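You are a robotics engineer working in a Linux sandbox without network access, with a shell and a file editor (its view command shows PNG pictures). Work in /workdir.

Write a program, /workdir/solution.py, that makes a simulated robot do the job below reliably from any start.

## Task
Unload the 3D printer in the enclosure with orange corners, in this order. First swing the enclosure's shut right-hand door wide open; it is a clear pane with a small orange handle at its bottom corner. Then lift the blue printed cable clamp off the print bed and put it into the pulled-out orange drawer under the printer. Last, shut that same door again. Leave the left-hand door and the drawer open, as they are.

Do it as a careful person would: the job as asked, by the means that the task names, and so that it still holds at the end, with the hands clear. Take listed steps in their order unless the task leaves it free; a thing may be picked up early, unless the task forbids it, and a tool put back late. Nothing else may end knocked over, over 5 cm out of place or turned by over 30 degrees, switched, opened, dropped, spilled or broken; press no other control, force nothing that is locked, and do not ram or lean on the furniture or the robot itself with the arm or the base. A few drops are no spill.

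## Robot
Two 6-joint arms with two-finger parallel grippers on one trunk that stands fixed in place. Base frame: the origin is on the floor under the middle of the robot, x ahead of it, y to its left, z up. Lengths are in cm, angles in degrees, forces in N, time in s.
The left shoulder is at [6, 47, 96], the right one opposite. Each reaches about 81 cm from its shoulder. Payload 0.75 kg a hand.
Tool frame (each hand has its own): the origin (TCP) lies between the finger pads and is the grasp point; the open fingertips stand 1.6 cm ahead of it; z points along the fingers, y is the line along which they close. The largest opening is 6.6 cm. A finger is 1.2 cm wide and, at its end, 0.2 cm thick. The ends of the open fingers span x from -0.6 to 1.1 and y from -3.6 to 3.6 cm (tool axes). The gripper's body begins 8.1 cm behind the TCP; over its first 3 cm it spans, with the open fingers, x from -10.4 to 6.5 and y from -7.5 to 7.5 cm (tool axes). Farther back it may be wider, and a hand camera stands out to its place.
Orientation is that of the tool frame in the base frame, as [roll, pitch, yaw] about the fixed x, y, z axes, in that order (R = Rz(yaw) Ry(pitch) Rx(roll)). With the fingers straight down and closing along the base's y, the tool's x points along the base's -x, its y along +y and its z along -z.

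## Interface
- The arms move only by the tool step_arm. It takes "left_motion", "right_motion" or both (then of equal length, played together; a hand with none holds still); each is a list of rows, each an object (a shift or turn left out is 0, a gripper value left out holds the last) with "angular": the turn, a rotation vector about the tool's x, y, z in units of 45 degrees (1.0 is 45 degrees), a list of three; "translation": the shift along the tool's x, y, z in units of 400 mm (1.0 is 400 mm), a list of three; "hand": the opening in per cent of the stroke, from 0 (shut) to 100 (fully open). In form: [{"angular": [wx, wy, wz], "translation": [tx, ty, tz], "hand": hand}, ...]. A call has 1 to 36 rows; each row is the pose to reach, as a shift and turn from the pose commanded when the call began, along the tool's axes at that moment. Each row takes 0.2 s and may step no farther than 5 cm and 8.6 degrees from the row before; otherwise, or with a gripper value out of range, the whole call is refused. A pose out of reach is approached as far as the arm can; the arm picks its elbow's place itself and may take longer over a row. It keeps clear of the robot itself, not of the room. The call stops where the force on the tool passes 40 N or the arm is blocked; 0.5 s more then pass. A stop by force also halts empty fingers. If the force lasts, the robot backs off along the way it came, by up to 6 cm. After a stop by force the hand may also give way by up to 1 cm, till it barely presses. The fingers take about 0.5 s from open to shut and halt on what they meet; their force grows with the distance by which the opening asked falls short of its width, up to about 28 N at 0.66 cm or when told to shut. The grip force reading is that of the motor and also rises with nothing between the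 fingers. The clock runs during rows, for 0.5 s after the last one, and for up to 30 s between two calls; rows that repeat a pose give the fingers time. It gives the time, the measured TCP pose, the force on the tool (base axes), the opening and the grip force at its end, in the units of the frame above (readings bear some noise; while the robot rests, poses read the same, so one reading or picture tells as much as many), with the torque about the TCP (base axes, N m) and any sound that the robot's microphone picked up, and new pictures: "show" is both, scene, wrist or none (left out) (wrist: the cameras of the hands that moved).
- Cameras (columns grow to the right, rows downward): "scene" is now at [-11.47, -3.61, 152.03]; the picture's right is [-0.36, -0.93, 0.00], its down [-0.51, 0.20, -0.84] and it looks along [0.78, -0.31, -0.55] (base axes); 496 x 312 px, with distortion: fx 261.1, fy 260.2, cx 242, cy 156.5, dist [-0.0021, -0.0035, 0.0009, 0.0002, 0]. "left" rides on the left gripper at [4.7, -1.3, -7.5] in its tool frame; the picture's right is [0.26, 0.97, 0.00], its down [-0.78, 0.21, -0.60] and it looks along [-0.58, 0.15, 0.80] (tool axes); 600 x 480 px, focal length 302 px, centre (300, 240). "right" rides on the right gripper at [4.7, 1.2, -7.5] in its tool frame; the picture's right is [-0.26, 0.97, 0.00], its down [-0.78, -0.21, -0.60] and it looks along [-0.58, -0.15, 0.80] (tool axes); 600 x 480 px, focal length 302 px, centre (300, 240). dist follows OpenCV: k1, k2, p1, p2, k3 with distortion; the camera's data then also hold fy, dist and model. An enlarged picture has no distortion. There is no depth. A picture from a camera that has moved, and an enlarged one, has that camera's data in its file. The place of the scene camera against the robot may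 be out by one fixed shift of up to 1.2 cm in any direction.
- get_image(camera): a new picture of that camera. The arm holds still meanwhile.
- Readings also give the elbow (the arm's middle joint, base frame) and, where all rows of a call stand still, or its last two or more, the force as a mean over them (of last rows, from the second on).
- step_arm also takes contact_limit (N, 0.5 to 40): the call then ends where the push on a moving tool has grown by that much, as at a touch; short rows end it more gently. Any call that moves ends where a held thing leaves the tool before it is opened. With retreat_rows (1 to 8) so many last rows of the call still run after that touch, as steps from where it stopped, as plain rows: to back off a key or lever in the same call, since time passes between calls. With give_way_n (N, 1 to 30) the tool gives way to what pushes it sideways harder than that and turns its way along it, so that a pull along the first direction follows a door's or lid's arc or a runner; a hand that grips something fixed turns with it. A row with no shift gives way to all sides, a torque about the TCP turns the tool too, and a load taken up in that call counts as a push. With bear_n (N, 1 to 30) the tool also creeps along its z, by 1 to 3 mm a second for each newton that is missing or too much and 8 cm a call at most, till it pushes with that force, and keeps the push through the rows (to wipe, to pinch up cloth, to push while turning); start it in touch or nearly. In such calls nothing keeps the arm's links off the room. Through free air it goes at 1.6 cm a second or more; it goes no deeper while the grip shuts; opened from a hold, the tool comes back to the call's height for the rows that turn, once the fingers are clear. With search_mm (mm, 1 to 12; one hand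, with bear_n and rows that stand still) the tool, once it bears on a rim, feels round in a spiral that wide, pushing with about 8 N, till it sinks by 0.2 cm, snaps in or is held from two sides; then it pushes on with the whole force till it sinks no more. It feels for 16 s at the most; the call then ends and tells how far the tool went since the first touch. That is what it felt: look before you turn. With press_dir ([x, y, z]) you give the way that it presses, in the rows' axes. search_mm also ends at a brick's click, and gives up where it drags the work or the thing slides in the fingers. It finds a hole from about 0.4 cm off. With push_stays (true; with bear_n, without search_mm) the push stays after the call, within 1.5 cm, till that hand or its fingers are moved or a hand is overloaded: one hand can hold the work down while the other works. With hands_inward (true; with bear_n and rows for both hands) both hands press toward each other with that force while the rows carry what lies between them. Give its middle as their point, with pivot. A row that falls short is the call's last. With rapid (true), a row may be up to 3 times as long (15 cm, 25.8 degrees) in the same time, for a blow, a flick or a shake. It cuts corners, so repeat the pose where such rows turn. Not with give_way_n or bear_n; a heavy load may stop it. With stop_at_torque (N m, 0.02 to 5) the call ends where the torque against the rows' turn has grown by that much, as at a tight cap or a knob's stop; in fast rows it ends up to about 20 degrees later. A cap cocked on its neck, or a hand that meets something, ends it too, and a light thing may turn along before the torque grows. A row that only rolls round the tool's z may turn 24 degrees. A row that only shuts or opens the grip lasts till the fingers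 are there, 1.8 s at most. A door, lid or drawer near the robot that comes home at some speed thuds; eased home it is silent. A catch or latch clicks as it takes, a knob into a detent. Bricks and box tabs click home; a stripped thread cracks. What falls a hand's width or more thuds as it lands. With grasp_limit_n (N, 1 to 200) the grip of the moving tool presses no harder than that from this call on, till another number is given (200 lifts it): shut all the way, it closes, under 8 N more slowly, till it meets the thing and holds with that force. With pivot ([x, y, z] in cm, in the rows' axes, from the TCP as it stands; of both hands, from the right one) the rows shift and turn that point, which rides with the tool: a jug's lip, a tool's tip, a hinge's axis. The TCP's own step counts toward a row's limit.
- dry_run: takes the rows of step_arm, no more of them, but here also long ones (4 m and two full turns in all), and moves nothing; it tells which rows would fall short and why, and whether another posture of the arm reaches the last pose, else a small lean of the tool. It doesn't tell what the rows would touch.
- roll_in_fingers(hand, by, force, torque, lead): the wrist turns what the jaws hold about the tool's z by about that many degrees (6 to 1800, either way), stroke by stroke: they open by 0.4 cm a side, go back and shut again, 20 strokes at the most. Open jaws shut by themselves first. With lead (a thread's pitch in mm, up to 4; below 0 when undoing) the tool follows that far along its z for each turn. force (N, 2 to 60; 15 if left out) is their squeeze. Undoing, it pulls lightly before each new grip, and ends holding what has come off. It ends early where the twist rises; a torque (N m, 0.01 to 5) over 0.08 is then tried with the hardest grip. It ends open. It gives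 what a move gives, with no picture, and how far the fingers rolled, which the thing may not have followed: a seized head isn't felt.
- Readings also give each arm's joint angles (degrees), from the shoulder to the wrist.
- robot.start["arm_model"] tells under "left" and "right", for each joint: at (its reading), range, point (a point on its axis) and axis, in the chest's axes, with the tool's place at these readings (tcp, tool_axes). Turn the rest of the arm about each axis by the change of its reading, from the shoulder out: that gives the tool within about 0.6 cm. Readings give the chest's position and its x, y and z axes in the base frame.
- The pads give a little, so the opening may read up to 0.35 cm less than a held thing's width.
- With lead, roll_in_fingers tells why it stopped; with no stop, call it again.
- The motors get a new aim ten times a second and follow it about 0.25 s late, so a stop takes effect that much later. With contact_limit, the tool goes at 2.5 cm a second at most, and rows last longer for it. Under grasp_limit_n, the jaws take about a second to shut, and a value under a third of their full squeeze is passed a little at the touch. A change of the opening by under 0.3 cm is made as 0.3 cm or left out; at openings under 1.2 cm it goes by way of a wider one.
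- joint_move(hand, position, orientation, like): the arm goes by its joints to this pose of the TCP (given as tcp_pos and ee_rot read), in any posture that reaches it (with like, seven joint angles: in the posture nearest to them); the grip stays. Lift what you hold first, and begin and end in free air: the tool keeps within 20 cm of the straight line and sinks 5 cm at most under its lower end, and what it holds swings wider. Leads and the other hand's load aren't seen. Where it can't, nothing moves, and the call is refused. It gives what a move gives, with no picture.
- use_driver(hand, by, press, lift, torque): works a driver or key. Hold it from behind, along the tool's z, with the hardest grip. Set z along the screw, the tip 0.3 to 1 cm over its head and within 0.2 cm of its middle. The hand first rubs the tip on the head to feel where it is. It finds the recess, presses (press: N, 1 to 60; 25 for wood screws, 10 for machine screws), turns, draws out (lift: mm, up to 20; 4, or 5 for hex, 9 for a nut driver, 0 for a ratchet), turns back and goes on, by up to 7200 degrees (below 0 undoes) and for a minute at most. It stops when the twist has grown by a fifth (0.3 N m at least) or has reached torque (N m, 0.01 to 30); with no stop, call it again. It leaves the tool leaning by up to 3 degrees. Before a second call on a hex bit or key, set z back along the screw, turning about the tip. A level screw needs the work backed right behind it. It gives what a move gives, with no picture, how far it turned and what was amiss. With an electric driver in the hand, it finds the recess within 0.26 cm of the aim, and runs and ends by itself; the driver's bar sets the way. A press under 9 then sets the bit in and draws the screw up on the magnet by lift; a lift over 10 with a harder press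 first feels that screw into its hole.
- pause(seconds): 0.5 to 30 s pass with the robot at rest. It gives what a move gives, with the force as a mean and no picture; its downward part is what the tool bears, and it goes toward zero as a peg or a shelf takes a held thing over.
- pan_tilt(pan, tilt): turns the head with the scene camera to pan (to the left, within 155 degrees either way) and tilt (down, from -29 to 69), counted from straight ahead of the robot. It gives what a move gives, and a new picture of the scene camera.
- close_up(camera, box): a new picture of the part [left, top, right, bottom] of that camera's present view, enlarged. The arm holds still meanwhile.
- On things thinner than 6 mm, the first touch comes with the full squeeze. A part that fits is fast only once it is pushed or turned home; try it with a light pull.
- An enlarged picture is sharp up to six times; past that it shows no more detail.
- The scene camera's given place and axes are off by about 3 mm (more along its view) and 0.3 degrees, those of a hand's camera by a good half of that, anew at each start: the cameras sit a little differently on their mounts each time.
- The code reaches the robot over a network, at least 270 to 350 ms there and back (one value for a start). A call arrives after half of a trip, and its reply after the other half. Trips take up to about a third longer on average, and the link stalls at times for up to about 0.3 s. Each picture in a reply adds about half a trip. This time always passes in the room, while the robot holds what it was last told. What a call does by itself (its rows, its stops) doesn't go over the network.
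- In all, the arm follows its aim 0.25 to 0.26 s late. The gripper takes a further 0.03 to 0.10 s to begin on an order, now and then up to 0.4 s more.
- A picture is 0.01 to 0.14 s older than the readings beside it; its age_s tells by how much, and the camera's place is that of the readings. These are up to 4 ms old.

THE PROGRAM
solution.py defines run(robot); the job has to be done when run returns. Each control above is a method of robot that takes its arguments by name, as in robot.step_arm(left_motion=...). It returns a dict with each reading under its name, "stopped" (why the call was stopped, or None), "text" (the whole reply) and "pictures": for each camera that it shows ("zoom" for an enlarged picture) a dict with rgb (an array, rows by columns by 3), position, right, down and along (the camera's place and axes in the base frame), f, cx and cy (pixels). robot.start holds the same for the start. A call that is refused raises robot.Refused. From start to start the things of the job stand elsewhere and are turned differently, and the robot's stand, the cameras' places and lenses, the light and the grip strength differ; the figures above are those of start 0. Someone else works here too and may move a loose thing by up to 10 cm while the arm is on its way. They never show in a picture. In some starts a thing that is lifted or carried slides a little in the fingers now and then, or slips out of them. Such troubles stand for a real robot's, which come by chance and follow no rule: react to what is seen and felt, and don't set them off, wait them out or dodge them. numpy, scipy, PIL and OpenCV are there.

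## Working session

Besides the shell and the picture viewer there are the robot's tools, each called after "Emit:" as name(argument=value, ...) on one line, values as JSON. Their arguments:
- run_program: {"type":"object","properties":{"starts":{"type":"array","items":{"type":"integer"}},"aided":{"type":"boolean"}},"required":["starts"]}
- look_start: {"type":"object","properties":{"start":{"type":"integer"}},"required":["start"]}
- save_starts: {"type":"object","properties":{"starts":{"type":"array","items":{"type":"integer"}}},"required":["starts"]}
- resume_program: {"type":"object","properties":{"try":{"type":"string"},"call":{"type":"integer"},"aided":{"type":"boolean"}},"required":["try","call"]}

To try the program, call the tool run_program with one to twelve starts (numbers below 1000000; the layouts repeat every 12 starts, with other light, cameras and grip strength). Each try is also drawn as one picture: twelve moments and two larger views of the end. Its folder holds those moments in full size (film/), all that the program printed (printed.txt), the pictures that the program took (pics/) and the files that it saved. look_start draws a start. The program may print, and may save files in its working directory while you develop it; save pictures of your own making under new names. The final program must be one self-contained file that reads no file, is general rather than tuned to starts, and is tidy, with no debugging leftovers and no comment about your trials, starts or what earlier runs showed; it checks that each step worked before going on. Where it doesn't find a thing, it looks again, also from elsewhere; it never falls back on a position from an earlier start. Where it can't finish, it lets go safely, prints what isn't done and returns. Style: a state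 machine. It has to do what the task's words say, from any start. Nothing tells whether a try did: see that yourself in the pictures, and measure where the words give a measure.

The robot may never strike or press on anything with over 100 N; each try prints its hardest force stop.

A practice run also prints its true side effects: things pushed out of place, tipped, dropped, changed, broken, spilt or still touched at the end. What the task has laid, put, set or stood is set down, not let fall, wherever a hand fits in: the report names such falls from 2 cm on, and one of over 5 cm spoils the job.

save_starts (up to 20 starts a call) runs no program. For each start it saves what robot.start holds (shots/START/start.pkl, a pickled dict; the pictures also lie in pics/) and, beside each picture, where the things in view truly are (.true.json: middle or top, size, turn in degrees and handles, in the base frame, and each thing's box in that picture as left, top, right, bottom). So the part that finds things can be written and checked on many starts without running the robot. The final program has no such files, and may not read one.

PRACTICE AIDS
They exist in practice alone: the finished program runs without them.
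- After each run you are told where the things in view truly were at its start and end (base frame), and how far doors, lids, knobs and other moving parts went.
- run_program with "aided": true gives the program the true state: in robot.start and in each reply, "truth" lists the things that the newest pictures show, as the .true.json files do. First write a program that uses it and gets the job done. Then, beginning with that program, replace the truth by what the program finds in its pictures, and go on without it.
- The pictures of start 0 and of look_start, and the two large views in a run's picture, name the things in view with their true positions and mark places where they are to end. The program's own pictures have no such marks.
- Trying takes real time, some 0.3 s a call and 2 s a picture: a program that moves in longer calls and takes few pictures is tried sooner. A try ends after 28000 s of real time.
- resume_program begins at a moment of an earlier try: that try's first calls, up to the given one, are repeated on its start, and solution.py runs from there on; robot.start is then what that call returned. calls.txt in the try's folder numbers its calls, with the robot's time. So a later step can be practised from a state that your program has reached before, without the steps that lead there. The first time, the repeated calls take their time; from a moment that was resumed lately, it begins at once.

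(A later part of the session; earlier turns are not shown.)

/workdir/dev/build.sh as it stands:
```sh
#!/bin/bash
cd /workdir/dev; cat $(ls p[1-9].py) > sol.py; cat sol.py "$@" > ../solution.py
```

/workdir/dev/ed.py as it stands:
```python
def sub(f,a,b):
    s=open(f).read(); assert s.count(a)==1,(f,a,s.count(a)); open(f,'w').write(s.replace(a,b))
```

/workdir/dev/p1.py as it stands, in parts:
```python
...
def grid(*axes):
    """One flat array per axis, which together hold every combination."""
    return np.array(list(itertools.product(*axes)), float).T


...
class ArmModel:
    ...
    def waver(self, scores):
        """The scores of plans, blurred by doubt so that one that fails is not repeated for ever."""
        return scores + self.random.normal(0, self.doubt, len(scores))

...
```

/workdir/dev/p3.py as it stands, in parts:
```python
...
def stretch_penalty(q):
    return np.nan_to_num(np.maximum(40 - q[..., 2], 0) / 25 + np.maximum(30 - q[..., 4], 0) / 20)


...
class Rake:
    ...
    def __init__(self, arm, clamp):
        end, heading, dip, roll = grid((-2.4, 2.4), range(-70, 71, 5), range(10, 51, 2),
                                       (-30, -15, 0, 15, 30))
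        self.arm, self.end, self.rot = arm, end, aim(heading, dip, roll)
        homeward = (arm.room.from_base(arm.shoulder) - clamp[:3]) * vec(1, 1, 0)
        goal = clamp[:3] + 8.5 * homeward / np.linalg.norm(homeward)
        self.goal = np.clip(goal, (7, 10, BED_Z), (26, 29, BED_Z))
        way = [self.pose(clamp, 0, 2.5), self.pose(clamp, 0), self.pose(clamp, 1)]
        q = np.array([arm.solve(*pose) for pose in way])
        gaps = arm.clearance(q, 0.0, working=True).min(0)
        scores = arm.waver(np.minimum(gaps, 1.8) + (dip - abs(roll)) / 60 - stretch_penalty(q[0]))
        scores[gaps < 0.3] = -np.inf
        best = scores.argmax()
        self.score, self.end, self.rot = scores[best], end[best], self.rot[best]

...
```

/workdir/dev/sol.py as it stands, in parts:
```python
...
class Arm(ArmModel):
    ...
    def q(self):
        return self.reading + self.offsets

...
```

```bash
cd /workdir/dev && cat p6.py; cat c1.py; cat c2.py; cat dbg.py
```

```text
# -------------------------------------------------------------------------------------- the job

HANDOVER, WIDE_OPEN = 60.0, 128.0                       # angles of the door
HANDLE_WIDTHS, CLAMP_WIDTHS = (0.35, 2.2), (1.2, 4.4)   # what the gripper reads when it holds them
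SQUARE_WIDTHS = (1.2, 2.55)                             # wider, it has the clamp by the corners
SQUARE_SKEW = 12                                        # more, and it is squeezed toward the tips
MOST_SKEW = 32                                          # more, and a squeeze may shoot it out
TURNING_OPENING = 3.1                                   # turns the clamp without a squeeze


class State(enum.Enum):
    SURVEY = enum.auto()
    CHOOSE_STEP = enum.auto()
    PULL_DOOR = enum.auto()
    WIDEN_DOOR = enum.auto()
    FIND_CLAMP = enum.auto()
    PICK_CLAMP = enum.auto()
    RAKE_CLAMP = enum.auto()
    LIFT_CLAMP = enum.auto()
    STOW_CLAMP = enum.auto()
    SWING_BACK = enum.auto()
    PRESS_HOME = enum.auto()
    RECOVER = enum.auto()
    GIVE_UP = enum.auto()
    DONE = enum.auto()


class Job:
    """The state machine. Each state is a method that does its step and gives the next state."""

    MOST_VISITS = {State.SURVEY: 3, State.PULL_DOOR: 5, State.WIDEN_DOOR: 4, State.FIND_CLAMP: 18,
                   State.PICK_CLAMP: 14, State.RAKE_CLAMP: 4, State.STOW_CLAMP: 6,
                   State.SWING_BACK: 4, State.PRESS_HOME: 5, State.RECOVER: 14}
    MOST_FAILED_SEARCHES = 3

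    def __init__(self, robot):
        self.robot, self.station, self.room = robot, None, None
        self.visits, self.setbacks = collections.Counter(), collections.Counter()
        self.opened = self.holding = self.set_down = self.stowed = False
        self.clamp = self.grasp = self.placement = None

    def step(self, state):
        self.visits[state] += 1
        if self.visits[state] > self.MOST_VISITS.get(state, np.inf):
            return State.GIVE_UP
        for arm in self.station.arms if self.station else []:
            arm.doubt = 0.15 * max(self.setbacks[state] - 1, 0)
        try:
            return getattr(self, state.name.lower())()
        except (Setback, self.robot.Refused) as trouble:
            self.setbacks[state] += 1
            print(f"Setback in {state.name}: {trouble}")
            return State.RECOVER if self.station else State.SURVEY

    def survey(self):
        self.station = Station(self.robot)
        self.room = self.station.room
        return State.CHOOSE_STEP

    def choose_step(self):
        door = self.room.door
        if self.stowed:
            if door > 0:
                return State.SWING_BACK if door > HANDOVER + 15 else State.PRESS_HOME
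            self.station.rest()
            print("Done: the clamp is in the drawer and the door is shut." if self.set_down else
                  "The door is shut and the clamp is in the drawer, but it was not set down there.")
            return State.DONE
        if door < (WIDE_OPEN - 8 if self.visits[State.WIDEN_DOOR] < 2 else 100):
            return State.PULL_DOOR if door < HANDOVER - 15 else State.WIDEN_DOOR
        self.opened = True
        return State.FIND_CLAMP

    # The door

    def approach_door(self, hold, end, opening):
        """Plan a swing, and bring the hand to where it stands off the door."""
        swing = best_swing(self.station.arms, hold, self.room.door, end)
        arm = self.station.employ(swing.arm)
        arm.grip(opening)
        arm.go(arm.reach(*swing.pose(self.room.door, 1.0)))
        return arm, swing

    def swing_door(self, swing, end, pace):
        arm, start = swing.arm, self.room.door
        arc = arm.reach(*swing.pose(np.linspace(start, end, int(abs(end - start) / 3) + 2)[1:]))
        try:
            arm.follow([arm.q, *arc], pace, touching=True)
        finally:
            self.room.door = swing.hold.angle(*arm.pose(arm.q))

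    def leave_door(self, swing):
        swing.arm.grip(swing.hold.opening)
        swing.arm.glide(*swing.pose(self.room.door, 1.0), pace=1.5, within=0.8)

    def pull_door(self):
        """Pinch the handle, draw the door out of its catch and swing it half open."""
        station, room = self.station, self.room
        arm, swing = self.approach_door(PINCH, HANDOVER, 4.0)
        for away, opening in ((0.4, 4.0), (0.0, 2.6)):
            view = station.sight()
            if room.door > 0:
                room.door = refine_door(view, room.door, station.scenery())
            elif not station.sighted:
                raise Setback("the hand's camera does not make out the handle")
            arm.grip(opening)
            arm.glide(*swing.pose(room.door, away), touching=away == 0)
        arm.grip(0)
        if not arm.holds(HANDLE_WIDTHS):
            raise Setback("the fingers have missed the handle")
        if room.door < 3:
            self.undo_catch(arm)
        self.swing_door(swing, HANDOVER, 1.2)
        if not arm.holds(HANDLE_WIDTHS):
            raise Setback("the handle has slipped out of the fingers")
        self.leave_door(swing)
        station.measure_door()
        return State.CHOOSE_STEP

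    def undo_catch(self, arm):
        """Pull harder and harder until the door gives."""
        start = PINCH.angle(*arm.pose(arm.q))
        for force in np.arange(6, 36, 2.5):
            arm.bear(arm.q, -force)
            gained = PINCH.angle(*arm.pose(arm.q)) - start
            if gained > 2.6:
                self.room.door += gained
                return
        raise Setback("the door's catch does not give")

    def lead_door(self, end):
        """Take the pane's free edge loosely between the fingers and walk it round."""
        arm, swing = self.approach_door(CAGE, end, FULL_OPENING)
        arm.glide(*swing.pose(self.room.door), pace=1.5, within=0.8)
        arm.grip(2.8)
        self.swing_door(swing, end, 2.0)
        self.leave_door(swing)

    def widen_door(self):
        self.lead_door(WIDE_OPEN)
        self.station.rest()
        self.station.measure_door()
        return State.CHOOSE_STEP

    def swing_back(self):
        self.lead_door(HANDOVER - 5)
        self.station.measure_door()
        return State.CHOOSE_STEP

    def press_home(self):
        """Push the door to with the fingertips, then press harder and harder until it clicks."""
        arm, swing = self.approach_door(PUSH, 0.0, 0.0)
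        arm.glide(*swing.pose(self.room.door, 0.3), pace=1.5, within=0.8)
        if self.room.door > 10:
            self.swing_door(swing, 8.0, 2.0)
        clicks, home = arm.clicks, arm.reach(*swing.pose(0.0))
        self.swing_door(swing, 1.0, 0.5)
        for force in range(4, 35, 3):
            if arm.clicks > clicks:
                break
            arm.bear(home, force)
        self.room.door = 0.0
        self.leave_door(swing)
        self.station.rest()
        self.station.measure_door()
        return State.CHOOSE_STEP

    # The clamp

    def find_clamp(self):
        if self.setbacks[State.FIND_CLAMP] >= self.MOST_FAILED_SEARCHES:
            return State.GIVE_UP
        self.room.clamp_balls = NO_BALLS
        self.station.rest()
        self.clamp = self.station.find_clamp()
        self.stowed = self.clamp[2] < DRAWER_FLOOR_Z + 2
        if self.stowed:
            return State.CHOOSE_STEP
        self.room.clamp_balls = clamp_balls(self.clamp)
        self.station.measure_drawer()
        return State.PICK_CLAMP

    def spot_clamp(self):
        """Correct the clamp's pose by the camera of the hand that is close to it."""
        view = self.station.sight()
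        seen = refine_clamp(view, self.clamp, (0.6, 0.6, 0.6, 0.1, 0.1, 3), search=True)
        if clamp_overlap(view, seen) < 0.33 or np.linalg.norm((seen - self.clamp)[:3]) > 1.8:
            raise Setback("the clamp is no longer where it was")
        self.clamp = seen

    def pick_clamp(self):
        """Take hold of the clamp. One that lies askew is only turned, to be taken afresh."""
        grasp = best_plan(Grasp(arm, self.clamp) for arm in self.station.arms)
        if not np.isfinite(grasp.score):
            return State.RAKE_CLAMP
        self.grasp, self.placement = grasp, Placement(grasp)
        arm = self.station.employ(grasp.arm)
        arm.grip(grasp.opening)
        arm.go(arm.reach(*grasp.pose(self.clamp, 1.0)))
        for away in (0.45, 0.0):
            self.spot_clamp()
            arm.glide(*grasp.pose(self.clamp, away), within=0.5, touching=away == 0)
        tcp, rot = grasp.pose(self.clamp)
        short = (arm.pose(arm.q)[0] - tcp)[2]
        if short > 0.35:
            arm.glide(tcp - short * UP, rot, touching=True)
        arm.grip(TURNING_OPENING if self.choosy() and abs(grasp.skew) > MOST_SKEW else 0)
        if arm.width <= CLAMP_WIDTHS[0]:
            raise Setback("the fingers have missed the clamp")
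        square = arm.holds(SQUARE_WIDTHS) and abs(grasp.skew) <= SQUARE_SKEW
        if not (square if self.choosy() else arm.holds(CLAMP_WIDTHS)):
            return self.leave_clamp()
        self.holding, arm.load, self.room.clamp_balls = True, grasp.load(), NO_BALLS
        return State.LIFT_CLAMP

    def choosy(self):
        """Whether there are tries enough left to turn down a poor grip."""
        return self.visits[State.PICK_CLAMP] < 10

    def leave_clamp(self):
        self.let_go(self.grasp.opening)
        self.station.arm.glide(*self.grasp.pose(self.clamp, 1.0), within=0.8)
        return State.FIND_CLAMP

    def lift_clamp(self):
        """Lift the clamp if it sits well in the fingers. If it slides, set it down again."""
        arm = self.station.arm
        seated, seat = arm.look(), self.grasp.seat(self.clamp)
        if self.choosy() and clamp_sticks_out(seated, seat):
            print("The fingers have only the clamp's edge; it is taken afresh.")
            return self.leave_clamp()
        arm.glide(*self.grasp.lifted(self.clamp), within=0.8)
        self.check_grip()
        if not self.choosy() or clamp_stays(seated, seat, arm.look()):
            return State.STOW_CLAMP
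        print("The clamp has slid in the fingers; it is set down to be taken afresh.")
        arm.glide(*self.grasp.pose(self.clamp), touching=True)
        return self.leave_clamp()

    def rake_clamp(self):
        """Draw a clamp that lies too far in for any grasp closer, along the bed."""
        rake = best_plan(Rake(arm, self.clamp) for arm in self.station.arms)
        if not np.isfinite(rake.score):
            raise Setback("neither hand can get at the clamp")
        arm = self.station.employ(rake.arm)
        arm.grip(0)
        arm.go(arm.reach(*rake.pose(self.clamp, 0, 2.5)))
        self.spot_clamp()
        arm.glide(*rake.pose(self.clamp, 0, 1.2))
        for drawn in (0, 1):
            arm.glide(*rake.pose(self.clamp, drawn, -2.0), pace=0.7, touching=True)
        arm.glide(*rake.pose(self.clamp, 1, 3.0), within=0.8)
        return State.FIND_CLAMP

    def check_grip(self):
        if not self.station.arm.holds(CLAMP_WIDTHS):
            raise Setback("the clamp has slipped out of the fingers")

    def stow_clamp(self):
        """Carry the clamp over the drawer, lower it on to the floor and let go."""
        arm, placement = self.station.arm, self.placement
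        self.check_grip()
        arm.go(arm.reach(*placement.pose(1, 6.5)))
        self.check_grip()
        self.station.sight()
        arm.glide(*placement.pose(1, 6.5), within=0.5)
        arm.glide(*placement.pose(1, 1.0), touching=True)
        self.check_grip()
        arc = [arm.reach(*placement.pose(tilted)) for tilted in np.linspace(1, 0, 5)]
        arm.follow([arm.q, *arc], 0.6, touching=True)
        self.set_down = arm.holds(CLAMP_WIDTHS)
        self.let_go(arm.width + 0.8)
        arm.glide(*placement.pose(0, 6.5), within=0.8)
        return State.FIND_CLAMP

    def let_go(self, opening):
        self.station.arm.grip(opening)
        self.holding, self.station.arm.load = False, NO_BALLS

    # Trouble

    def back_off(self):
        """Open the fingers a little and draw them back out of whatever they are at."""
        arm = self.station.arm
        self.let_go(min(max(arm.opening, arm.width + 1.5), FULL_OPENING))
        if arm.clearance(arm.q[None], arm.opening)[0] < 1.5:
            tcp, rot = arm.pose(arm.q)
            arm.glide(tcp - 4 * rot[:, 2] + UP, rot, touching=True)

    def recover(self):
        if self.holding and self.station.arm.holds(CLAMP_WIDTHS):
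            return State.STOW_CLAMP
        self.back_off()
        self.station.measure_door()
        if self.station.rest():
            self.station.measure_door()
        return State.CHOOSE_STEP

    def give_up(self):
        """Set down what is held, take the hand clear and say what is left undone."""
        if self.station:
            for action in (self.put_back, self.back_off, self.station.rest):
                with contextlib.suppress(Setback, self.robot.Refused):
                    action()
        steps = (("opening the door wide", self.opened), ("stowing the clamp", self.stowed),
                 ("shutting the door", False))
        print("Not done:", ", ".join(step for step, done in steps if not done))
        return State.DONE

    def put_back(self):
        if self.holding:
            arm = self.station.arm
            arm.go(arm.reach(*self.grasp.lifted(self.clamp)))
            arm.glide(*self.grasp.pose(self.clamp), touching=True)


def run(robot):
    job, state = Job(robot), State.SURVEY
    while state is not State.DONE:
        state = job.step(state)
import sys,pickle,numpy as np,glob,json,os
os.environ['OMP_NUM_THREADS']='1'
from sol import *
from multiprocessing import Pool
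np.set_printoptions(precision=1,suppress=True,linewidth=200)
PIV={0:(54.4,-19.6),1:(49.4,10.4),2:(49.4,-19.6),3:(49.4,-19.6),5:(49.4,-19.6),4:(44.4,5.4),9:(44.4,5.4),10:(44.4,5.4),6:(49.4,-14.6),7:(49.4,-9.6),8:(44.4,-24.6),11:(44.4,-24.6)}
BASE={6:(60,3.2,-66),7:(60.2,11.7,26),8:(58.7,-.5,58),9:(58.8,21.7,-77),10:(55.4,23.9,64),11:(58.7,-2.8,-90),0:(63,4.1,-105),1:(63.2,23.1,-140),2:(58,8.4,-108),3:(58.9,-4.6,-43),4:(61.5,33.4,-154),5:(55.9,6.4,-127)}
CL={L:vec(b[0]-PIV[L][0],b[1]-PIV[L][1],6.5,b[2]+90) for L,b in BASE.items()}
st=pickle.load(open('../shots/100/start.pkl','rb')); lim=np.delete(st['arm_model']['left']['range'],2,axis=0)
def setup(L,c):
    room=Room((*PIV[L],93,0)); room.door=127; room.left_door=104.5; room.drawer_front=-12.9; room.clamp_balls=clamp_balls(c)
    return room,[ArmModel(room,vec(6,y,96),lim) for y in (47,-47)]
def one(x):
    L,c=x; room,arms=setup(L,c)
    g=best_plan(Grasp(a,c) for a in arms)
    if np.isfinite(g.score): return 't' if abs(g.skew)>12 else '.'
    r=best_plan(Rake(a,c) for a in arms)
    return 'r' if np.isfinite(r.score) else 'X'
def cases():
    rng=np.random.default_rng(1); out=[]
    for L in sorted(CL):
        for k in range(24):
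            while True:
                a=rng.uniform(0,6.28); c=CL[L]+rng.uniform(4,10)*vec(np.cos(a),np.sin(a),0,0)+vec(0,0,0,rng.normal(0,5))
                if 6<c[0]<27 and 9<c[1]<30: break
            out.append((L,c))
    return out
if __name__=='__main__':
    C=cases(); R=Pool(2).map(one,C)
    for L in sorted(CL): print(L,CL[L],''.join(sorted(r for (l,c),r in zip(C,R) if l==L)))
    pickle.dump([(l,c,r) for (l,c),r in zip(C,R)],open('../tmp/c1.pkl','wb'))
    print(lim)
from c1 import *
C=[(l,c) for l,c,r in pickle.load(open('../tmp/c1.pkl','rb')) if r=='X']+[(2,vec(16.67,28.38,6.5,162.9))]
names=['f']*10+['rail']*5+['br1','br2','wr1','wr2','cam']+[f'fore{i}' for i in range(11)]+[f'elb{i}' for i in range(6)]+[f'up{i}' for i in range(8)]
def two(x):
    L,c=x; room,arms=setup(L,c); o=f'{L} {c[[0,1,3]]}'
    end,heading,dip,roll=grid((-2.6,2.6),range(-70,71,3),range(4,51,2),range(-180,180,15))
    rot=aim(heading,dip,roll)
    low=np.where(rot[:,2,0]<0,1.1,-0.6)
    tip=c[:3]+np.outer(end,turn(2,c[3])[:,0])+1.4*UP
    tcp=tip-apply(rot,np.c_[low,0*low,0*low+FINGERTIP])
    for a,h in zip(arms,'LR'):
        q=a.solve(tcp,rot); g=a.clearance(q,0.,working=True); k=g.argmax()
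        if not np.isfinite(g[k]): o+=f' | {h} unreachable'; continue
        cen,rad=a.balls(q[k][None],0.); d=(room.distance(room.from_base(cen))-rad)[0]; d[:10]=9
        o+=f' | {h} gap {g[k]:.1f} hd {heading[k]:.0f} dip {dip[k]:.0f} roll {roll[k]:.0f} e {q[k,2]:.0f} w {q[k,4]:.0f} '+','.join(f'{names[i]}:{d[i]:.1f}' for i in np.argsort(d)[:2])
    return o
if __name__=='__main__':
    for o in Pool(2).map(two,C): print(o)


# ---- dev only: everything goes to log.txt / log.pkl
import pickle, time, builtins, traceback
np.set_printoptions(precision=2, suppress=True, linewidth=200)
LOG = {'moves': [], 'views': [], 'lines': []}
TRUTH = {}
NOW = {'t': 0, 'room': None}
def log(*a): LOG['lines'].append(f"{NOW['t']:5.0f} " + ' '.join(str(x) for x in a))
def print(*a): log('PRINT', *a); builtins.print(f"{NOW['t']:.0f}", *a)
def truth():
    r, o = NOW['room'], ''
    if 'blue cable clamp' in TRUTH and r is not None:
        c = TRUTH['blue cable clamp']; piv = np.array(TRUTH['orange enclosure right door']['pivot'])
        o += f" TRUE clamp {np.array(c['centre']) - piv} yaw {c['yaw'] + 90:.0f} tilt {c['tilt']} door {TRUTH['orange enclosure right door']['now']}"
    return o
SEEN = {}
def changes():
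    o = ''
    for name, t in TRUTH.items():
        if name in ('orange enclosure right door', 'blue cable clamp'): continue
        now = np.array(t['now'] if 'now' in t else t['centre'], float)
        if name in SEEN and np.abs(now - SEEN[name]).max() > (0.03 if 'now' in t else .15): o += f' MOVED {name} {SEEN[name]} -> {now}'; SEEN[name] = now
        SEEN.setdefault(name, now)
    return o
def keep(view, tag, solids=(), scenery=(), **more):
    LOG['views'].append(dict(tag=tag, jpg=cv2.imencode('.jpg', view.rgb[:, :, ::-1], [1, 95])[1], eye=view.eye, axes=view.axes, focal=view.focal, centre=view.centre, covers=[s.points for s in view.covers],
                             outline=outline(view, solids, scenery, 3)[1] if len(solids) else np.zeros((0, 2)), t=NOW['t'], **more))
    return len(LOG['views']) - 1
class Spy:
    def __init__(s, r): s.r, s.start, s.Refused = r, r.start, r.Refused; s.take(r.start)
    def take(s, reply):
        NOW['t'] = reply.get('t', NOW['t'])
        for t in reply.get('truth', []) or []: TRUTH[t['name']] = t
        snd = [l for l in reply.get('text', '').split('\n') if 'sound' in l.lower() or 'click' in l or 'thud' in l]
        if snd: log('SOUND', snd, {k: v for k, v in reply.items() if 'sound' in k or 'hear' in k})
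        if reply.get('stopped'): log('STOP', reply['stopped'])
        return reply
    def __getattr__(s, name): return lambda **k: s.take(getattr(s.r, name)(**k))
def wrap(owner, name, after):
    old = getattr(owner, name) if not isinstance(owner, dict) else owner[name]
    def new(*a, **k):
        t = time.process_time(); r = old(*a, **k); NOW['cpu'] = round(time.process_time() - t, 1); after(r, *a, **k); return r
    if isinstance(owner, dict): owner[name] = new
    else: setattr(owner, name, new)
_drive = Arm.drive
def drive(self, path, pace, touching=False, push=None):
    q0 = self.reading; NOW['room'] = self.room
    try: _drive(self, path, pace, touching, push)
    finally:
        self.force = np.array(self.reply[self.hand + '_wrist_force'])
        LOG['moves'].append(dict(hand=self.hand, q0=q0, q=self.reading, cmd=inverse(*self.command), rising=self.rising.copy(), goal=path[-1] - self.offsets, touching=touching, F=self.force, t=self.reply['t'], stopped=self.reply['stopped'], path=path[::4], offsets=self.offsets))
        p, R = self.pose(self.q); g = self.pose(path[-1])[0]
        log(f"  {self.hand[0]} p={p} miss={p - g} e={self.q[2]:.0f} up={self.rising[1]} trim={self.trim} F={self.force.round(0)} w={self.width} {'T' if touching else ''}{'' if push is None else round(float(np.linalg.norm(push)), 1)}" + changes())
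Arm.drive = drive
wrap(Arm, 'grip', lambda r, s, o: log('  grip', round(o, 1), '->', s.width, changes()))
wrap(Fit, '__init__', lambda r, s, view, solids, pivot, spread, scenery=(), search=True: log('  fit', keep(view.moved(*s.inverse()), 'fit', solids, scenery), s.motion, s.support, round(s.share, 2)))
wrap(globals(), 'best_setting', lambda r, view, model, settings, scenery, slack=4: log('  setting', keep(view, 'set', model(r) if r is not None else [], scenery), r if r is None else round(r, 2)))
wrap(globals(), 'clamp_sightings', lambda r, view, room: log('  sightings', keep(view, 'search'), r))
wrap(globals(), 'refine_clamp', lambda r, view, pose, spread, search: log('  clamp', pose, '->', r, 'overlap %.2f -> %.2f' % (clamp_overlap(view, pose), clamp_overlap(view, r)), truth()))
wrap(globals(), 'route', lambda r, arm, a, b, o: log('  route', len(r), 'len %.0f' % travel(np.array(r[1:]), np.array(r[:-1])).sum(), 'gap %.1f' % arm.clearance(densify(r), o).min(), 'cpu', NOW['cpu']))
wrap(globals(), 'best_swing', lambda r, *a: log('  swing', r.arm.hand, r.settings.tolist(), round(r.score, 2), 'cpu', NOW['cpu']))
wrap(Calibration, 'add', lambda r, s, arm, view, fit: log('  calib' + ('' if r else ' REJECTED'), 'site', s.room.site, 'off', arm.offsets, 'mount', arm.mount, 'chi', round(float((s.misses(s.values) ** 2).sum()), 1)))
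wrap(Station, 'measure_door', lambda r, s: log('  door', round(s.room.door, 1), truth()))
wrap(Grasp, '__init__', lambda r, s, arm, clamp: log('  grasp', arm.hand, 'score %.1f skew %d dip %d' % (s.score, s.skew, s.dip)))
wrap(Placement, '__init__', lambda r, s, *a: log('  place', s.spot, 'dip %d tilt %d' % (s.dip, s.tilt), 'cpu', NOW['cpu']))
_step = Job.step
def step(self, state):
    if state is not State.CHOOSE_STEP: log('==', state.name, truth())
    return _step(self, state)
Job.step = step
_run = run
def run(robot):
    try: _run(Spy(robot))
    except BaseException:
        log(traceback.format_exc()); raise
    finally:
        pickle.dump(LOG, open('log.pkl', 'wb')); open('log.txt', 'w').write('\n'.join(LOG['lines']) + '\n')
wrap(Rake, '__init__', lambda r, s, arm, clamp: log('  rake', arm.hand, 'score %.1f end %.1f' % (s.score, s.end), s.goal, s.rot[:, 2]))
def _stays(r, a, pose, b):
    pixels = a.project(np.concatenate([solid.points for solid in clamp_at(pose)])); l, t, rr, bb = np.r_[pixels.min(0) - 15, pixels.max(0) + 15].clip(0).astype(int)
    m = np.array([a.mask[BLUE], b.mask[BLUE]])[:, t:bb, l:rr]; log('  seat', keep(a, 'seat'), keep(b, 'seat'), 'iou %.2f area %.0f %.0f' % (m.min(0).sum() / m.max(0).sum(), m[0].sum(), m[1].sum()), truth())
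wrap(globals(), 'clamp_stays', _stays)
def _out(r, view, pose):
    log('  sticks', r, ' '.join('%.2f' % clamp_overlap(view, pose + vec(*(s * turn(2, pose[3])[:, 0]), 0)) for s in (-.55, 0, .55, 1.1, 1.65)), keep(view, 'stick', clamp_at(pose)))
wrap(globals(), 'clamp_sticks_out', _out)
```

```bash
cd /workdir/dev && cat ed.py && cat > e60.py <<'EOF'
from ed import sub
sub('p3.py', '''        end, heading, dip, roll = grid((-2.4, 2.4), range(-70, 71, 5), range(10, 51, 2),
                                       (-30, -15, 0, 15, 30))''', '''        end, heading, dip, roll = grid((-2.6, 2.6), range(-72, 73, 3), range(8, 51, 2),
                                       range(-45, 46, 15))''')
sub('p3.py', '''        scores = arm.waver(np.minimum(gaps, 1.8) + (dip - abs(roll)) / 60 - stretch_penalty(q[0]))
        scores[gaps < 0.3] = -np.inf''', '''        scores = arm.waver(np.minimum(gaps, 1.8) + np.minimum(gaps, 0.6) - stretch_penalty(q[0])
                           + (dip - abs(roll)) / 60)
        scores[gaps < -0.2] = -np.inf''')
EOF
PYTHONPATH=. python e60.py && ./build.sh dbg.py && time python c1.py && python c2.py
```

```text
def sub(f,a,b):
    s=open(f).read(); assert s.count(a)==1,(f,a,s.count(a)); open(f,'w').write(s.replace(a,b))
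0 [  8.6  23.7   6.5 -15. ] ............rrrrrttttttt
1 [ 13.8  12.7   6.5 -50. ] ........................
2 [  8.6  28.    6.5 -18. ] ..........rrrrrrrrrttttt
3 [ 9.5 15.   6.5 47. ] ..........rrtttttttttttt
4 [ 17.1  28.    6.5 -64. ] .................ttttttt
5 [  6.5  26.    6.5 -37. ] .....rrrtttttttttttttttt
6 [10.6 17.8  6.5 24. ] .............rrrrrrttttt
7 [ 10.8  21.3   6.5 116. ] .rrrtttttttttttttttttttt
8 [ 14.3  24.1   6.5 148. ] ..rrrrrttttttttttttttttt
9 [14.4 16.3  6.5 13. ] .......................t
10 [ 11.   18.5   6.5 154. ] ........................
11 [14.3 21.8  6.5  0. ] ...............rtttttttt
[[-175.  175.]
 [-104.   70.]
 [   2.  178.]
 [-175.  175.]
 [-105.  126.]
 [-175.  175.]]
2 [ 16.7  28.4 162.9] | L gap 0.2 hd 5 dip 18 roll -30 e 60 w 50 fore9:0.2,cam:0.2 | R unreachable
real	0m19.144s
user	0m30.545s
sys	0m1.691s
```

Emit:
run_program(starts=[314], aided=true)

```text
start 314: the program ran to its end; ended at 237 s after 86 calls; force stops 0; side effects: none; picture: runs/050_start314/film.png
truly, at the start (base frame, cm): orange enclosure right door middle [49.4, -8.9, 114.6], turned to 0.0 degrees (shut 0.0, open 130.0); blue cable clamp middle [58.0, 8.4, 100.5], turned -108.0 degrees; orange tool drawer middle [45.3, -7.4, 84.0], slid to 13.0 (shut 0.0, open 16.0); orange enclosure left door middle [39.1, 27.4, 114.6], turned to 105.0 degrees (shut 0.0, open 130.0); orange enclosure power button middle [49.0, 27.7, 97.9], slid to -0.0 (shut 0.0, open 0.3); black enclosure left door middle [44.3, -51.1, 123.0], turned to 99.0 degrees (shut 0.0, open 130.0); hex key middle [41.0, -7.2, 83.3], turned -86.0 degrees; stubby screwdriver middle [47.5, -7.2, 84.7], turned -95.0 degrees; orange enclosure printer dial middle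 [52.7, 8.4, 96.9], turned to -50.0 degrees (shut -50.0, open 50.0); black enclosure power button middle [53.6, -50.0, 102.6], slid to -0.0 (shut 0.0, open 0.3); pink nozzle label middle [56.4, -47.4, 136.6], turned -90.0 degrees; textured steel sheet middle [65.2, -0.1, 99.5], turned -90.0 degrees; orange enclosure print bed middle [66.0, -0.1, 98.9], slid to -15.0 (shut -15.0, open 5.0)
truly, at the end (base frame, cm): orange enclosure right door middle [49.4, -8.9, 114.6], turned to -0.0 degrees (shut 0.0, open 130.0); blue cable clamp middle [43.0, -6.5, 84.0], turned -164.0 degrees; orange tool drawer middle [45.3, -7.4, 84.0], slid to 13.0 (shut 0.0, open 16.0); black enclosure left door middle [44.3, -51.1, 123.0], turned to 99.0 degrees (shut 0.0, open 130.0); orange enclosure left door middle [39.1, 27.4, 114.6], turned to 105.0 degrees (shut 0.0, open 130.0); black enclosure power button middle [53.6, -50.0, 102.6], slid to -0.0 (shut 0.0, open 0.3); orange enclosure power button middle [49.0, 27.7, 97.9], slid to -0.0 (shut 0.0, open 0.3); pink nozzle label middle [56.4, -47.4, 136.6], turned -90.0 degrees; black enclosure printer dial middle [56.8, -69.8, 101.4], turned to -50.0 degrees (shut -50.0, open 50.0)
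truly, parts that move: orange enclosure right door turns from 0 (shut) to 130 (open) degrees: 0 at the start, 0 to 127.4 on the way, -0 at the end; orange tool drawer slides from 0 (shut) to 160 (open) mm: 130 at the start, 130 to 130 on the way, 130 at the end; orange enclosure left door turns from 0 (shut) to 130 (open) degrees: 105 at the start, 105 to 105 on the way, 105 at the end; orange enclosure power button slides from 0 (shut) to 3 (open) mm: -0 at the start, -0 to -0 on the way, -0 at the end; black enclosure left door turns from 0 (shut) to 130 (open) degrees: 99 at the start, 99 to 99 on the way, 99 at the end; orange enclosure printer dial turns from -50 (shut) to 50 (open) degrees: -50 at the start, -50 to -50 on the way, -50 at the end; black enclosure power button slides from 0 (shut) to 3 (open) mm: -0 at the start, -0 to -0 on the way, -0 at the end; orange enclosure print bed slides from -150 (shut) to 50 (open) mm: -150 at the start, -150 to -150 on the way, -150 at the end
236 Done: the clamp is in the drawer and the door is shut.
```

```bash
cd /workdir/runs/050_start314 && grep -v -E '^ *[0-9]+   (fit|calib|setting)' log.txt | cut -c1-220 | sed -n 1,200p
```

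```text
    0 == SURVEY 
    3   route 2 len 35 gap 5.2 cpu 0.0
    6   l p=[-29.85  67.71  19.08] miss=[-0.07  0.13 -0.02] e=115 up=0 trim=[ 0.07 -0.1   0.02] F=[ 6. -1.  9.] w=6.6 
    6   route 7 len 89 gap 3.2 cpu 0.1
   12   r p=[-30.1  -26.46  19.04] miss=[ 0.04 -0.04 -0.06] e=115 up=0 trim=[-0.04  0.04  0.06] F=[6. 2. 9.] w=6.6 
   12   door 0.0  TRUE clamp [ 8.6 28.   7.5] yaw -18 tilt 0 door 0.0
   12 == PULL_DOOR  TRUE clamp [ 8.6 28.   7.5] yaw -18 tilt 0 door 0.0
   12   swing right [[-10.0, 22.0, -90.0, 0.74], [-20.0, 22.0, -90.0, 0.74]] 1.81 cpu 0.1
   12   route 12 len 121 gap 3.2 cpu 0.2
   22   r p=[-8.   16.19 10.03] miss=[0.   0.19 0.03] e=78 up=1 trim=[-0.05 -0.15  0.03] F=[ -9. -15.  -2.] w=6.6 
   24   grip 4.0 -> 4.0 
   24   route 7 len 36 gap 2.6 cpu 0.1
   28   r p=[-7.22 21.14  1.95] miss=[ 0.03 -0.12 -0.05] e=62 up=1 trim=[-0.08 -0.03  0.09] F=[ -7. -24.   1.] w=4.0 
   28   grip 4.0 -> 4.0 
   32   r p=[-4.41 21.31  1.49] miss=[0.13 0.05 0.09] e=57 up=1 trim=[-0.19 -0.07  0.05] F=[ -9. -18.   1.] w=4.0 
   34   grip 2.6 -> 2.6 
   36   r p=[-2.81 21.32  1.  ] miss=[-0.06  0.06  0.  ] e=53 up=1 trim=[-0.19 -0.07  0.05] F=[-12. -21.   1.] w=2.6 T
   38   grip 0 -> 1.12 
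   39   r p=[-2.78 21.32  1.18] miss=[-0.07 -0.04  0.03] e=54 up=1 trim=[-0.19 -0.07  0.05] F=[14. 15. -2.] w=1.12 T6.0
   40   r p=[-2.84 21.33  1.2 ] miss=[-0.06  0.01  0.02] e=54 up=1 trim=[-0.19 -0.07  0.05] F=[20. 20. -3.] w=1.12 T8.5
   41   r p=[-3.63 21.29  1.16] miss=[-0.79 -0.04 -0.04] e=54 up=1 trim=[-0.19 -0.07  0.05] F=[10. 17. -0.] w=1.12 T11.0
   43   r p=[-4.54 21.2   1.17] miss=[-0.91 -0.09  0.  ] e=54 up=1 trim=[-0.19 -0.07  0.05] F=[12. 15.  1.] w=1.12 T13.5
   61   r p=[-20.08   8.38   1.16] miss=[-0.25  0.01  0.16] e=141 up=0 trim=[-0.19 -0.07  0.05] F=[  4.  15. -12.] w=1.14 T
   63   grip 3.2 -> 3.24 
   66   r p=[-22.36   4.34   2.06] miss=[-0.26 -0.04  0.06] e=149 up=0 trim=[ 0.06 -0.04 -0.03] F=[ 7. 12. -5.] w=3.24 
   66   door 60.5  TRUE clamp [ 8.6 28.   7.5] yaw -18 tilt 0 door 59.8
   66 == WIDEN_DOOR  TRUE clamp [ 8.6 28.   7.5] yaw -18 tilt 0 door 59.8
   66   swing right [[0.0, 5.0, 0.0, 6.0], [-36.0, 5.0, 0.0, 6.0]] 2.21 cpu 0.9
   70   grip 6.6 -> 6.6 
   70   route 10 len 136 gap 3.3 cpu 0.3
   80   r p=[-22.83  13.     5.95] miss=[ 0.14 -0.   -0.05] e=80 up=1 trim=[-0.09 -0.03  0.02] F=[ -1. -16.   3.] w=6.6 
   82   r p=[-17.8    9.97   6.46] miss=[-0.05 -0.08  0.46] e=87 up=0 trim=[-0.04  0.02 -0.11] F=[ 2. 19. -6.] w=6.6 
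   84   grip 2.8 -> 2.8 
   95   r p=[-16.18 -12.41   6.08] miss=[-0.11  0.15  0.08] e=160 up=0 trim=[-0.04  0.02 -0.11] F=[ 2. 13. -8.] w=2.8 T
   97   grip 6.6 -> 6.6 
  101   r p=[-20.99 -16.14   6.08] miss=[-0.05 -0.07  0.08] e=169 up=0 trim=[ 0.01  0.1  -0.2 ] F=[ 6. 10. -7.] w=6.6 
  101   route 9 len 146 gap 1.9 cpu 0.5
  113   r p=[-29.31 -26.93  18.78] miss=[-0.33 -0.08 -0.28] e=116 up=0 trim=[0.33 0.18 0.08] F=[7. 2. 8.] w=6.6 
  113   door 127.1  TRUE clamp [ 8.6 28.   7.5] yaw -18 tilt 0 door 127.4
  113 == FIND_CLAMP  TRUE clamp [ 8.6 28.   7.5] yaw -18 tilt 0 door 127.4
  113   sightings 14 [array([ 8.15, 28.17,  6.5 ])]
  113   clamp [  8.15  28.17   6.5  160.  ] -> [  8.5   28.09   6.5  161.79] overlap 0.81 -> 0.90  TRUE clamp [ 8.6 28.   7.5] yaw -18 tilt 0 door 127.4
  113 == PICK_CLAMP  TRUE clamp [ 8.6 28.   7.5] yaw -18 tilt 0 door 127.4
  113   grasp left score 0.9 skew 12 dip 34
  113   grasp right score -0.3 skew 44 dip 22
  113   place [ -6.37  12.75  -9.9  -72.  ] dip 56 tilt 22 cpu 1.2
  113   route 8 len 153 gap 3.2 cpu 0.5
  125   l p=[-7.75 19.73  9.4 ] miss=[ 0.25 -0.27 -0.6 ] e=64 up=1 trim=[-0.18  0.17  0.62] F=[-9. 19. -3.] w=6.6 
  128   grip 5.8 -> 5.8 
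  128   route 2 len 19 gap 2.7 cpu 0.0
  130   l p=[ 3.82 29.07 13.17] miss=[-0.02  0.16  0.46] e=71 up=0 trim=[-0.16 -0.    0.16] F=[ 14. -18.   2.] w=5.8 
  130   clamp [  8.5   28.09   6.5  161.79] -> [  8.77  27.78   6.87 161.01] overlap 0.59 -> 0.76  TRUE clamp [ 8.6 28.   7.5] yaw -18 tilt 0 door 127.4
  133   l p=[ 5.23 28.54 10.34] miss=[-0.02  0.02 -0.31] e=70 up=1 trim=[-0.13 -0.03  0.45] F=[-12.  14.  -2.] w=5.8 
  133   clamp [  8.77  27.78   6.87 161.01] -> [  8.76  27.74   7.01 161.12] overlap 0.75 -> 0.76  TRUE clamp [ 8.6 28.   7.5] yaw -18 tilt 0 door 127.4
  135   l p=[ 6.14 28.25  8.8 ] miss=[-0.03 -0.12 -0.01] e=69 up=1 trim=[-0.13 -0.03  0.45] F=[-14.  14.  -0.] w=5.8 T
  137   grip 0 -> 2.38 
  137 == LIFT_CLAMP  TRUE clamp [ 8.6 28.1  7.5] yaw -12 tilt 0 door 127.4
  137   sticks False 0.68 0.69 0.60 0.52 0.47 25
  139   l p=[ 5.74 28.52 13.3 ] miss=[-0.08  0.1   0.09] e=64 up=0 trim=[-0.02 -0.09  0.43] F=[-0.  0. -9.] w=2.38 
  139   seat 26 27 iou 0.94 area 5014 5141  TRUE clamp [ 8.1 28.5 12. ] yaw -12 tilt 0 door 127.4
  139 == STOW_CLAMP  TRUE clamp [ 8.1 28.5 12. ] yaw -12 tilt 0 door 127.4
  139   route 10 len 43 gap 1.9 cpu 0.5
  145   l p=[-6.82 14.28  0.54] miss=[ 0.06 -0.04 -0.31] e=55 up=1 trim=[-0.1  -0.07  0.72] F=[-15.  18.  -1.] w=2.38 
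  146   l p=[-6.67 14.26  1.38] miss=[ 0.21 -0.06  0.53] e=53 up=0 trim=[-0.3  -0.06  0.58] F=[ 1. -0. -7.] w=2.38 
  148   l p=[-6.97 14.51  0.45] miss=[-0.09  0.19 -0.4 ] e=56 up=0 trim=[-0.22 -0.26  0.94] F=[ 19. -22.   1.] w=2.38 
  150   l p=[-6.97 14.4   0.76] miss=[-0.09  0.08 -0.09] e=55 up=0 trim=[-0.17 -0.38  0.99] F=[-3.  4. -7.] w=2.38 
  152   l p=[-6.95 14.22 -4.41] miss=[-0.07 -0.1   0.24] e=59 up=1 trim=[-0.17 -0.38  0.99] F=[ 1. -2.  5.] w=2.38 T
  155   l p=[-7.18 14.59 -6.92] miss=[-0.07 -0.44  0.79] e=64 up=1 trim=[-0.17 -0.38  0.99] F=[ 2. -4.  9.] w=2.38 T
  157   grip 3.2 -> 3.16 
  160   l p=[-7.11 14.78 -1.11] miss=[ 0.   -0.25  0.1 ] e=58 up=0 trim=[-0.24 -0.19  0.96] F=[-1.  0. -9.] w=3.18 
  160 == FIND_CLAMP  TRUE clamp [-6.4 13.1 -9. ] yaw -74 tilt 0 door 127.4
  160   route 10 len 163 gap 2.4 cpu 0.2
  168   l p=[-30.47  67.1   20.16] miss=[-0.37 -0.01  0.83] e=113 up=0 trim=[ 0.12 -0.18  0.14] F=[ 8. -2.  8.] w=3.18 
  168   sightings 29 [array([-6.58, 13.06, -9.9 ])]
  168   clamp [ -6.58  13.06  -9.9  110.  ] -> [ -6.62  13.07  -9.9  105.84] overlap 0.79 -> 0.81  TRUE clamp [-6.4 13.1 -9. ] yaw -74 tilt 0 door 127.4
  168 == SWING_BACK  TRUE clamp [-6.4 13.1 -9. ] yaw -74 tilt 0 door 127.4
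  168   swing right [[-36.0, 5.0, 0.0, 6.0], [0.0, 5.0, 0.0, 6.0]] 2.21 cpu 0.8
  168   grip 6.6 -> 6.6 
  168   route 15 len 134 gap 1.9 cpu 0.2
  177   r p=[-20.69 -15.67   6.37] miss=[0.36 0.27 0.37] e=168 up=1 trim=[-0.04 -0.1  -0.29] F=[-1.  2.  8.] w=6.6 
  181   r p=[-16.25 -12.31   5.86] miss=[ 0.02  0.   -0.14] e=159 up=1 trim=[-0.05 -0.09 -0.16] F=[-8. -8.  3.] w=6.6 
  183   grip 2.8 -> 2.8 
  195   r p=[-16.76  11.67   6.01] miss=[-0.05 -0.03  0.01] e=75 up=1 trim=[-0.05 -0.09 -0.16] F=[ -5. -20.   1.] w=2.8 T
  196   grip 6.6 -> 6.6 
  199   r p=[-21.72  14.96   5.83] miss=[-0.06 -0.13 -0.17] e=65 up=1 trim=[0.01 0.04 0.01] F=[ -1. -22.   2.] w=6.6 
  199   door 59.5  TRUE clamp [-6.4 13.1 -9. ] yaw -74 tilt 0 door 58.5
  199 == PRESS_HOME  TRUE clamp [-6.4 13.1 -9. ] yaw -74 tilt 0 door 58.5
  199   swing right [[-30.0, 15.0, -90.0, 4.0], [0.0, 15.0, -90.0, 4.0]] 2.26 cpu 0.2
  202   grip 0.0 -> 0.0 
  202   route 10 len 107 gap 2.3 cpu 0.2
  208   r p=[-19.88   5.73   4.56] miss=[0.04 0.16 0.14] e=142 up=0 trim=[-0.04 -0.12 -0.13] F=[ 1. 13. -6.] w=0.0 
  210   r p=[-18.5    8.02   4.44] miss=[-0.    0.04  0.03] e=137 up=1 trim=[-0.04 -0.15 -0.16] F=[ -4. -12.   2.] w=0.0 
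  217   r p=[-4.28 18.84  4.21] miss=[ 0.02 -0.1  -0.2 ] e=82 up=1 trim=[-0.04 -0.15 -0.16] F=[ -8. -17.   1.] w=0.0 T
  221   r p=[-2.45 19.18  4.05] miss=[-0.47 -0.05 -0.37] e=75 up=1 trim=[-0.04 -0.15 -0.16] F=[-19. -25.   2.] w=0.0 T
  223   r p=[-2.42 19.24  4.12] miss=[-0.77 -0.01 -0.3 ] e=74 up=1 trim=[-0.04 -0.15 -0.16] F=[-22. -23.  -3.] w=0.0 T4.0
  225   r p=[-2.23 19.26  4.11] miss=[-0.58  0.01 -0.31] e=74 up=1 trim=[-0.04 -0.15 -0.16] F=[-23. -25.  -1.] w=0.0 T7.0
  226 SOUND ['heard: click'] {'heard': 'click'}
  226   r p=[-2.02 19.25  4.12] miss=[-0.37  0.   -0.29] e=74 up=1 trim=[-0.04 -0.15 -0.16] F=[-23. -26.  -4.] w=0.0 T10.0
  226   grip 0.0 -> 0.0 
  228   r p=[-5.54 19.16  4.21] miss=[ 0.11 -0.09 -0.2 ] e=79 up=0 trim=[-0.15 -0.06 -0.1 ] F=[ 9. 20. -5.] w=0.0 
  228   route 12 len 135 gap 2.1 cpu 0.2
  236   r p=[-29.2  -26.99  19.49] miss=[-0.3  -0.11  0.16] e=115 up=0 trim=[ 0.14  0.04 -0.27] F=[4. 2. 9.] w=0.0 
  236   door 0.0  TRUE clamp [-6.4 13.1 -9. ] yaw -74 tilt 0 door -0.0
  236 PRINT Done: the clamp is in the drawer and the door is shut.
```

View /workdir/runs/050_start314/film.png

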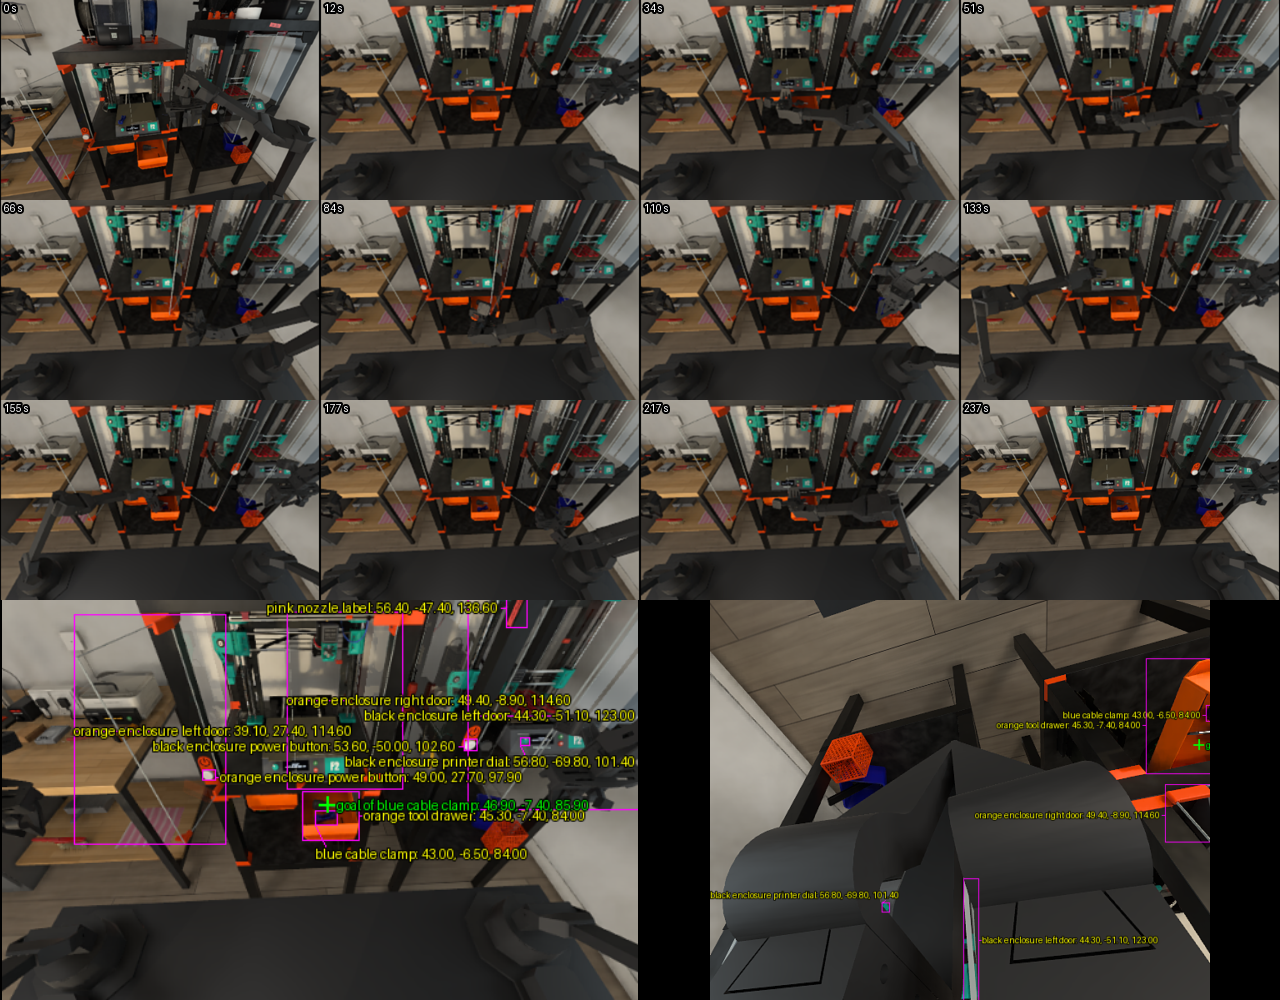

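```bash
cd /workdir/runs && ls -d 04[5-9]*; tail -42 045_start314/calls.txt | cut -c1-160; grep -E '==|PRINT' 045_start314/log.txt | cut -c1-160
```

```text
045_start306
045_start307
045_start308
045_start309
045_start310
045_start311
045_start312
045_start313
045_start314
045_start315
045_start316
045_start317
046_start312
046_start314
047_start312
047_start314
048_start312
048_start314
049_start314
28 64.7 s close_up
29 68.7 s step_arm
30 76.9 s step_arm
31 79.5 s step_arm
32 81.2 s step_arm
33 89.2 s step_arm
34 92.0 s step_arm
35 94.5 s step_arm
36 98.4 s step_arm
37 104.9 s step_arm
38 105.2 s close_up
39 106.3 s close_up
40 106.8 s close_up
41 107.4 s close_up
42 117.7 s step_arm
43 119.1 s step_arm
44 119.5 s get_image
45 122.3 s step_arm
46 122.6 s get_image
47 123.3 s close_up
48 133.6 s step_arm
49 135.4 s step_arm
50 135.8 s close_up
51 136.9 s close_up
52 137.4 s close_up
53 137.9 s close_up
54 139.3 s close_up
55 140.6 s close_up
56 141.1 s close_up
57 141.8 s close_up
58 142.9 s close_up
59 144.0 s close_up
60 144.5 s close_up
61 145.1 s close_up
62 146.3 s close_up
63 147.5 s close_up
64 148.0 s close_up
65 148.6 s close_up
66 149.9 s close_up
67 150.9 s close_up
68 151.4 s close_up
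69 152.0 s close_up
    0 == SURVEY 
   11 == PULL_DOOR 
   64 == WIDEN_DOOR 
  105 == FIND_CLAMP 
  105 == PICK_CLAMP 
  122 PRINT Setback in PICK_CLAMP: the clamp is no longer where it was
  122 == RECOVER 
  135 == FIND_CLAMP 
  135 == PICK_CLAMP 
  135 == RAKE_CLAMP 
  135 PRINT Setback in RAKE_CLAMP: neither hand can get at the clamp
  135 == RECOVER 
  135 == FIND_CLAMP 
  135 == PICK_CLAMP 
  135 == RAKE_CLAMP 
  135 PRINT Setback in RAKE_CLAMP: neither hand can get at the clamp
  135 == RECOVER 
  135 == FIND_CLAMP 
  135 == PICK_CLAMP 
  135 == RAKE_CLAMP 
  135 PRINT Setback in RAKE_CLAMP: neither hand can get at the clamp
  135 == RECOVER 
  135 == FIND_CLAMP 
  135 == PICK_CLAMP 
  135 == RAKE_CLAMP 
  135 PRINT Setback in RAKE_CLAMP: neither hand can get at the clamp
  135 == RECOVER 
  135 == FIND_CLAMP 
  135 == PICK_CLAMP 
  135 == RAKE_CLAMP 
  135 == GIVE_UP 
  135 PRINT Not done: stowing the clamp, shutting the door
```

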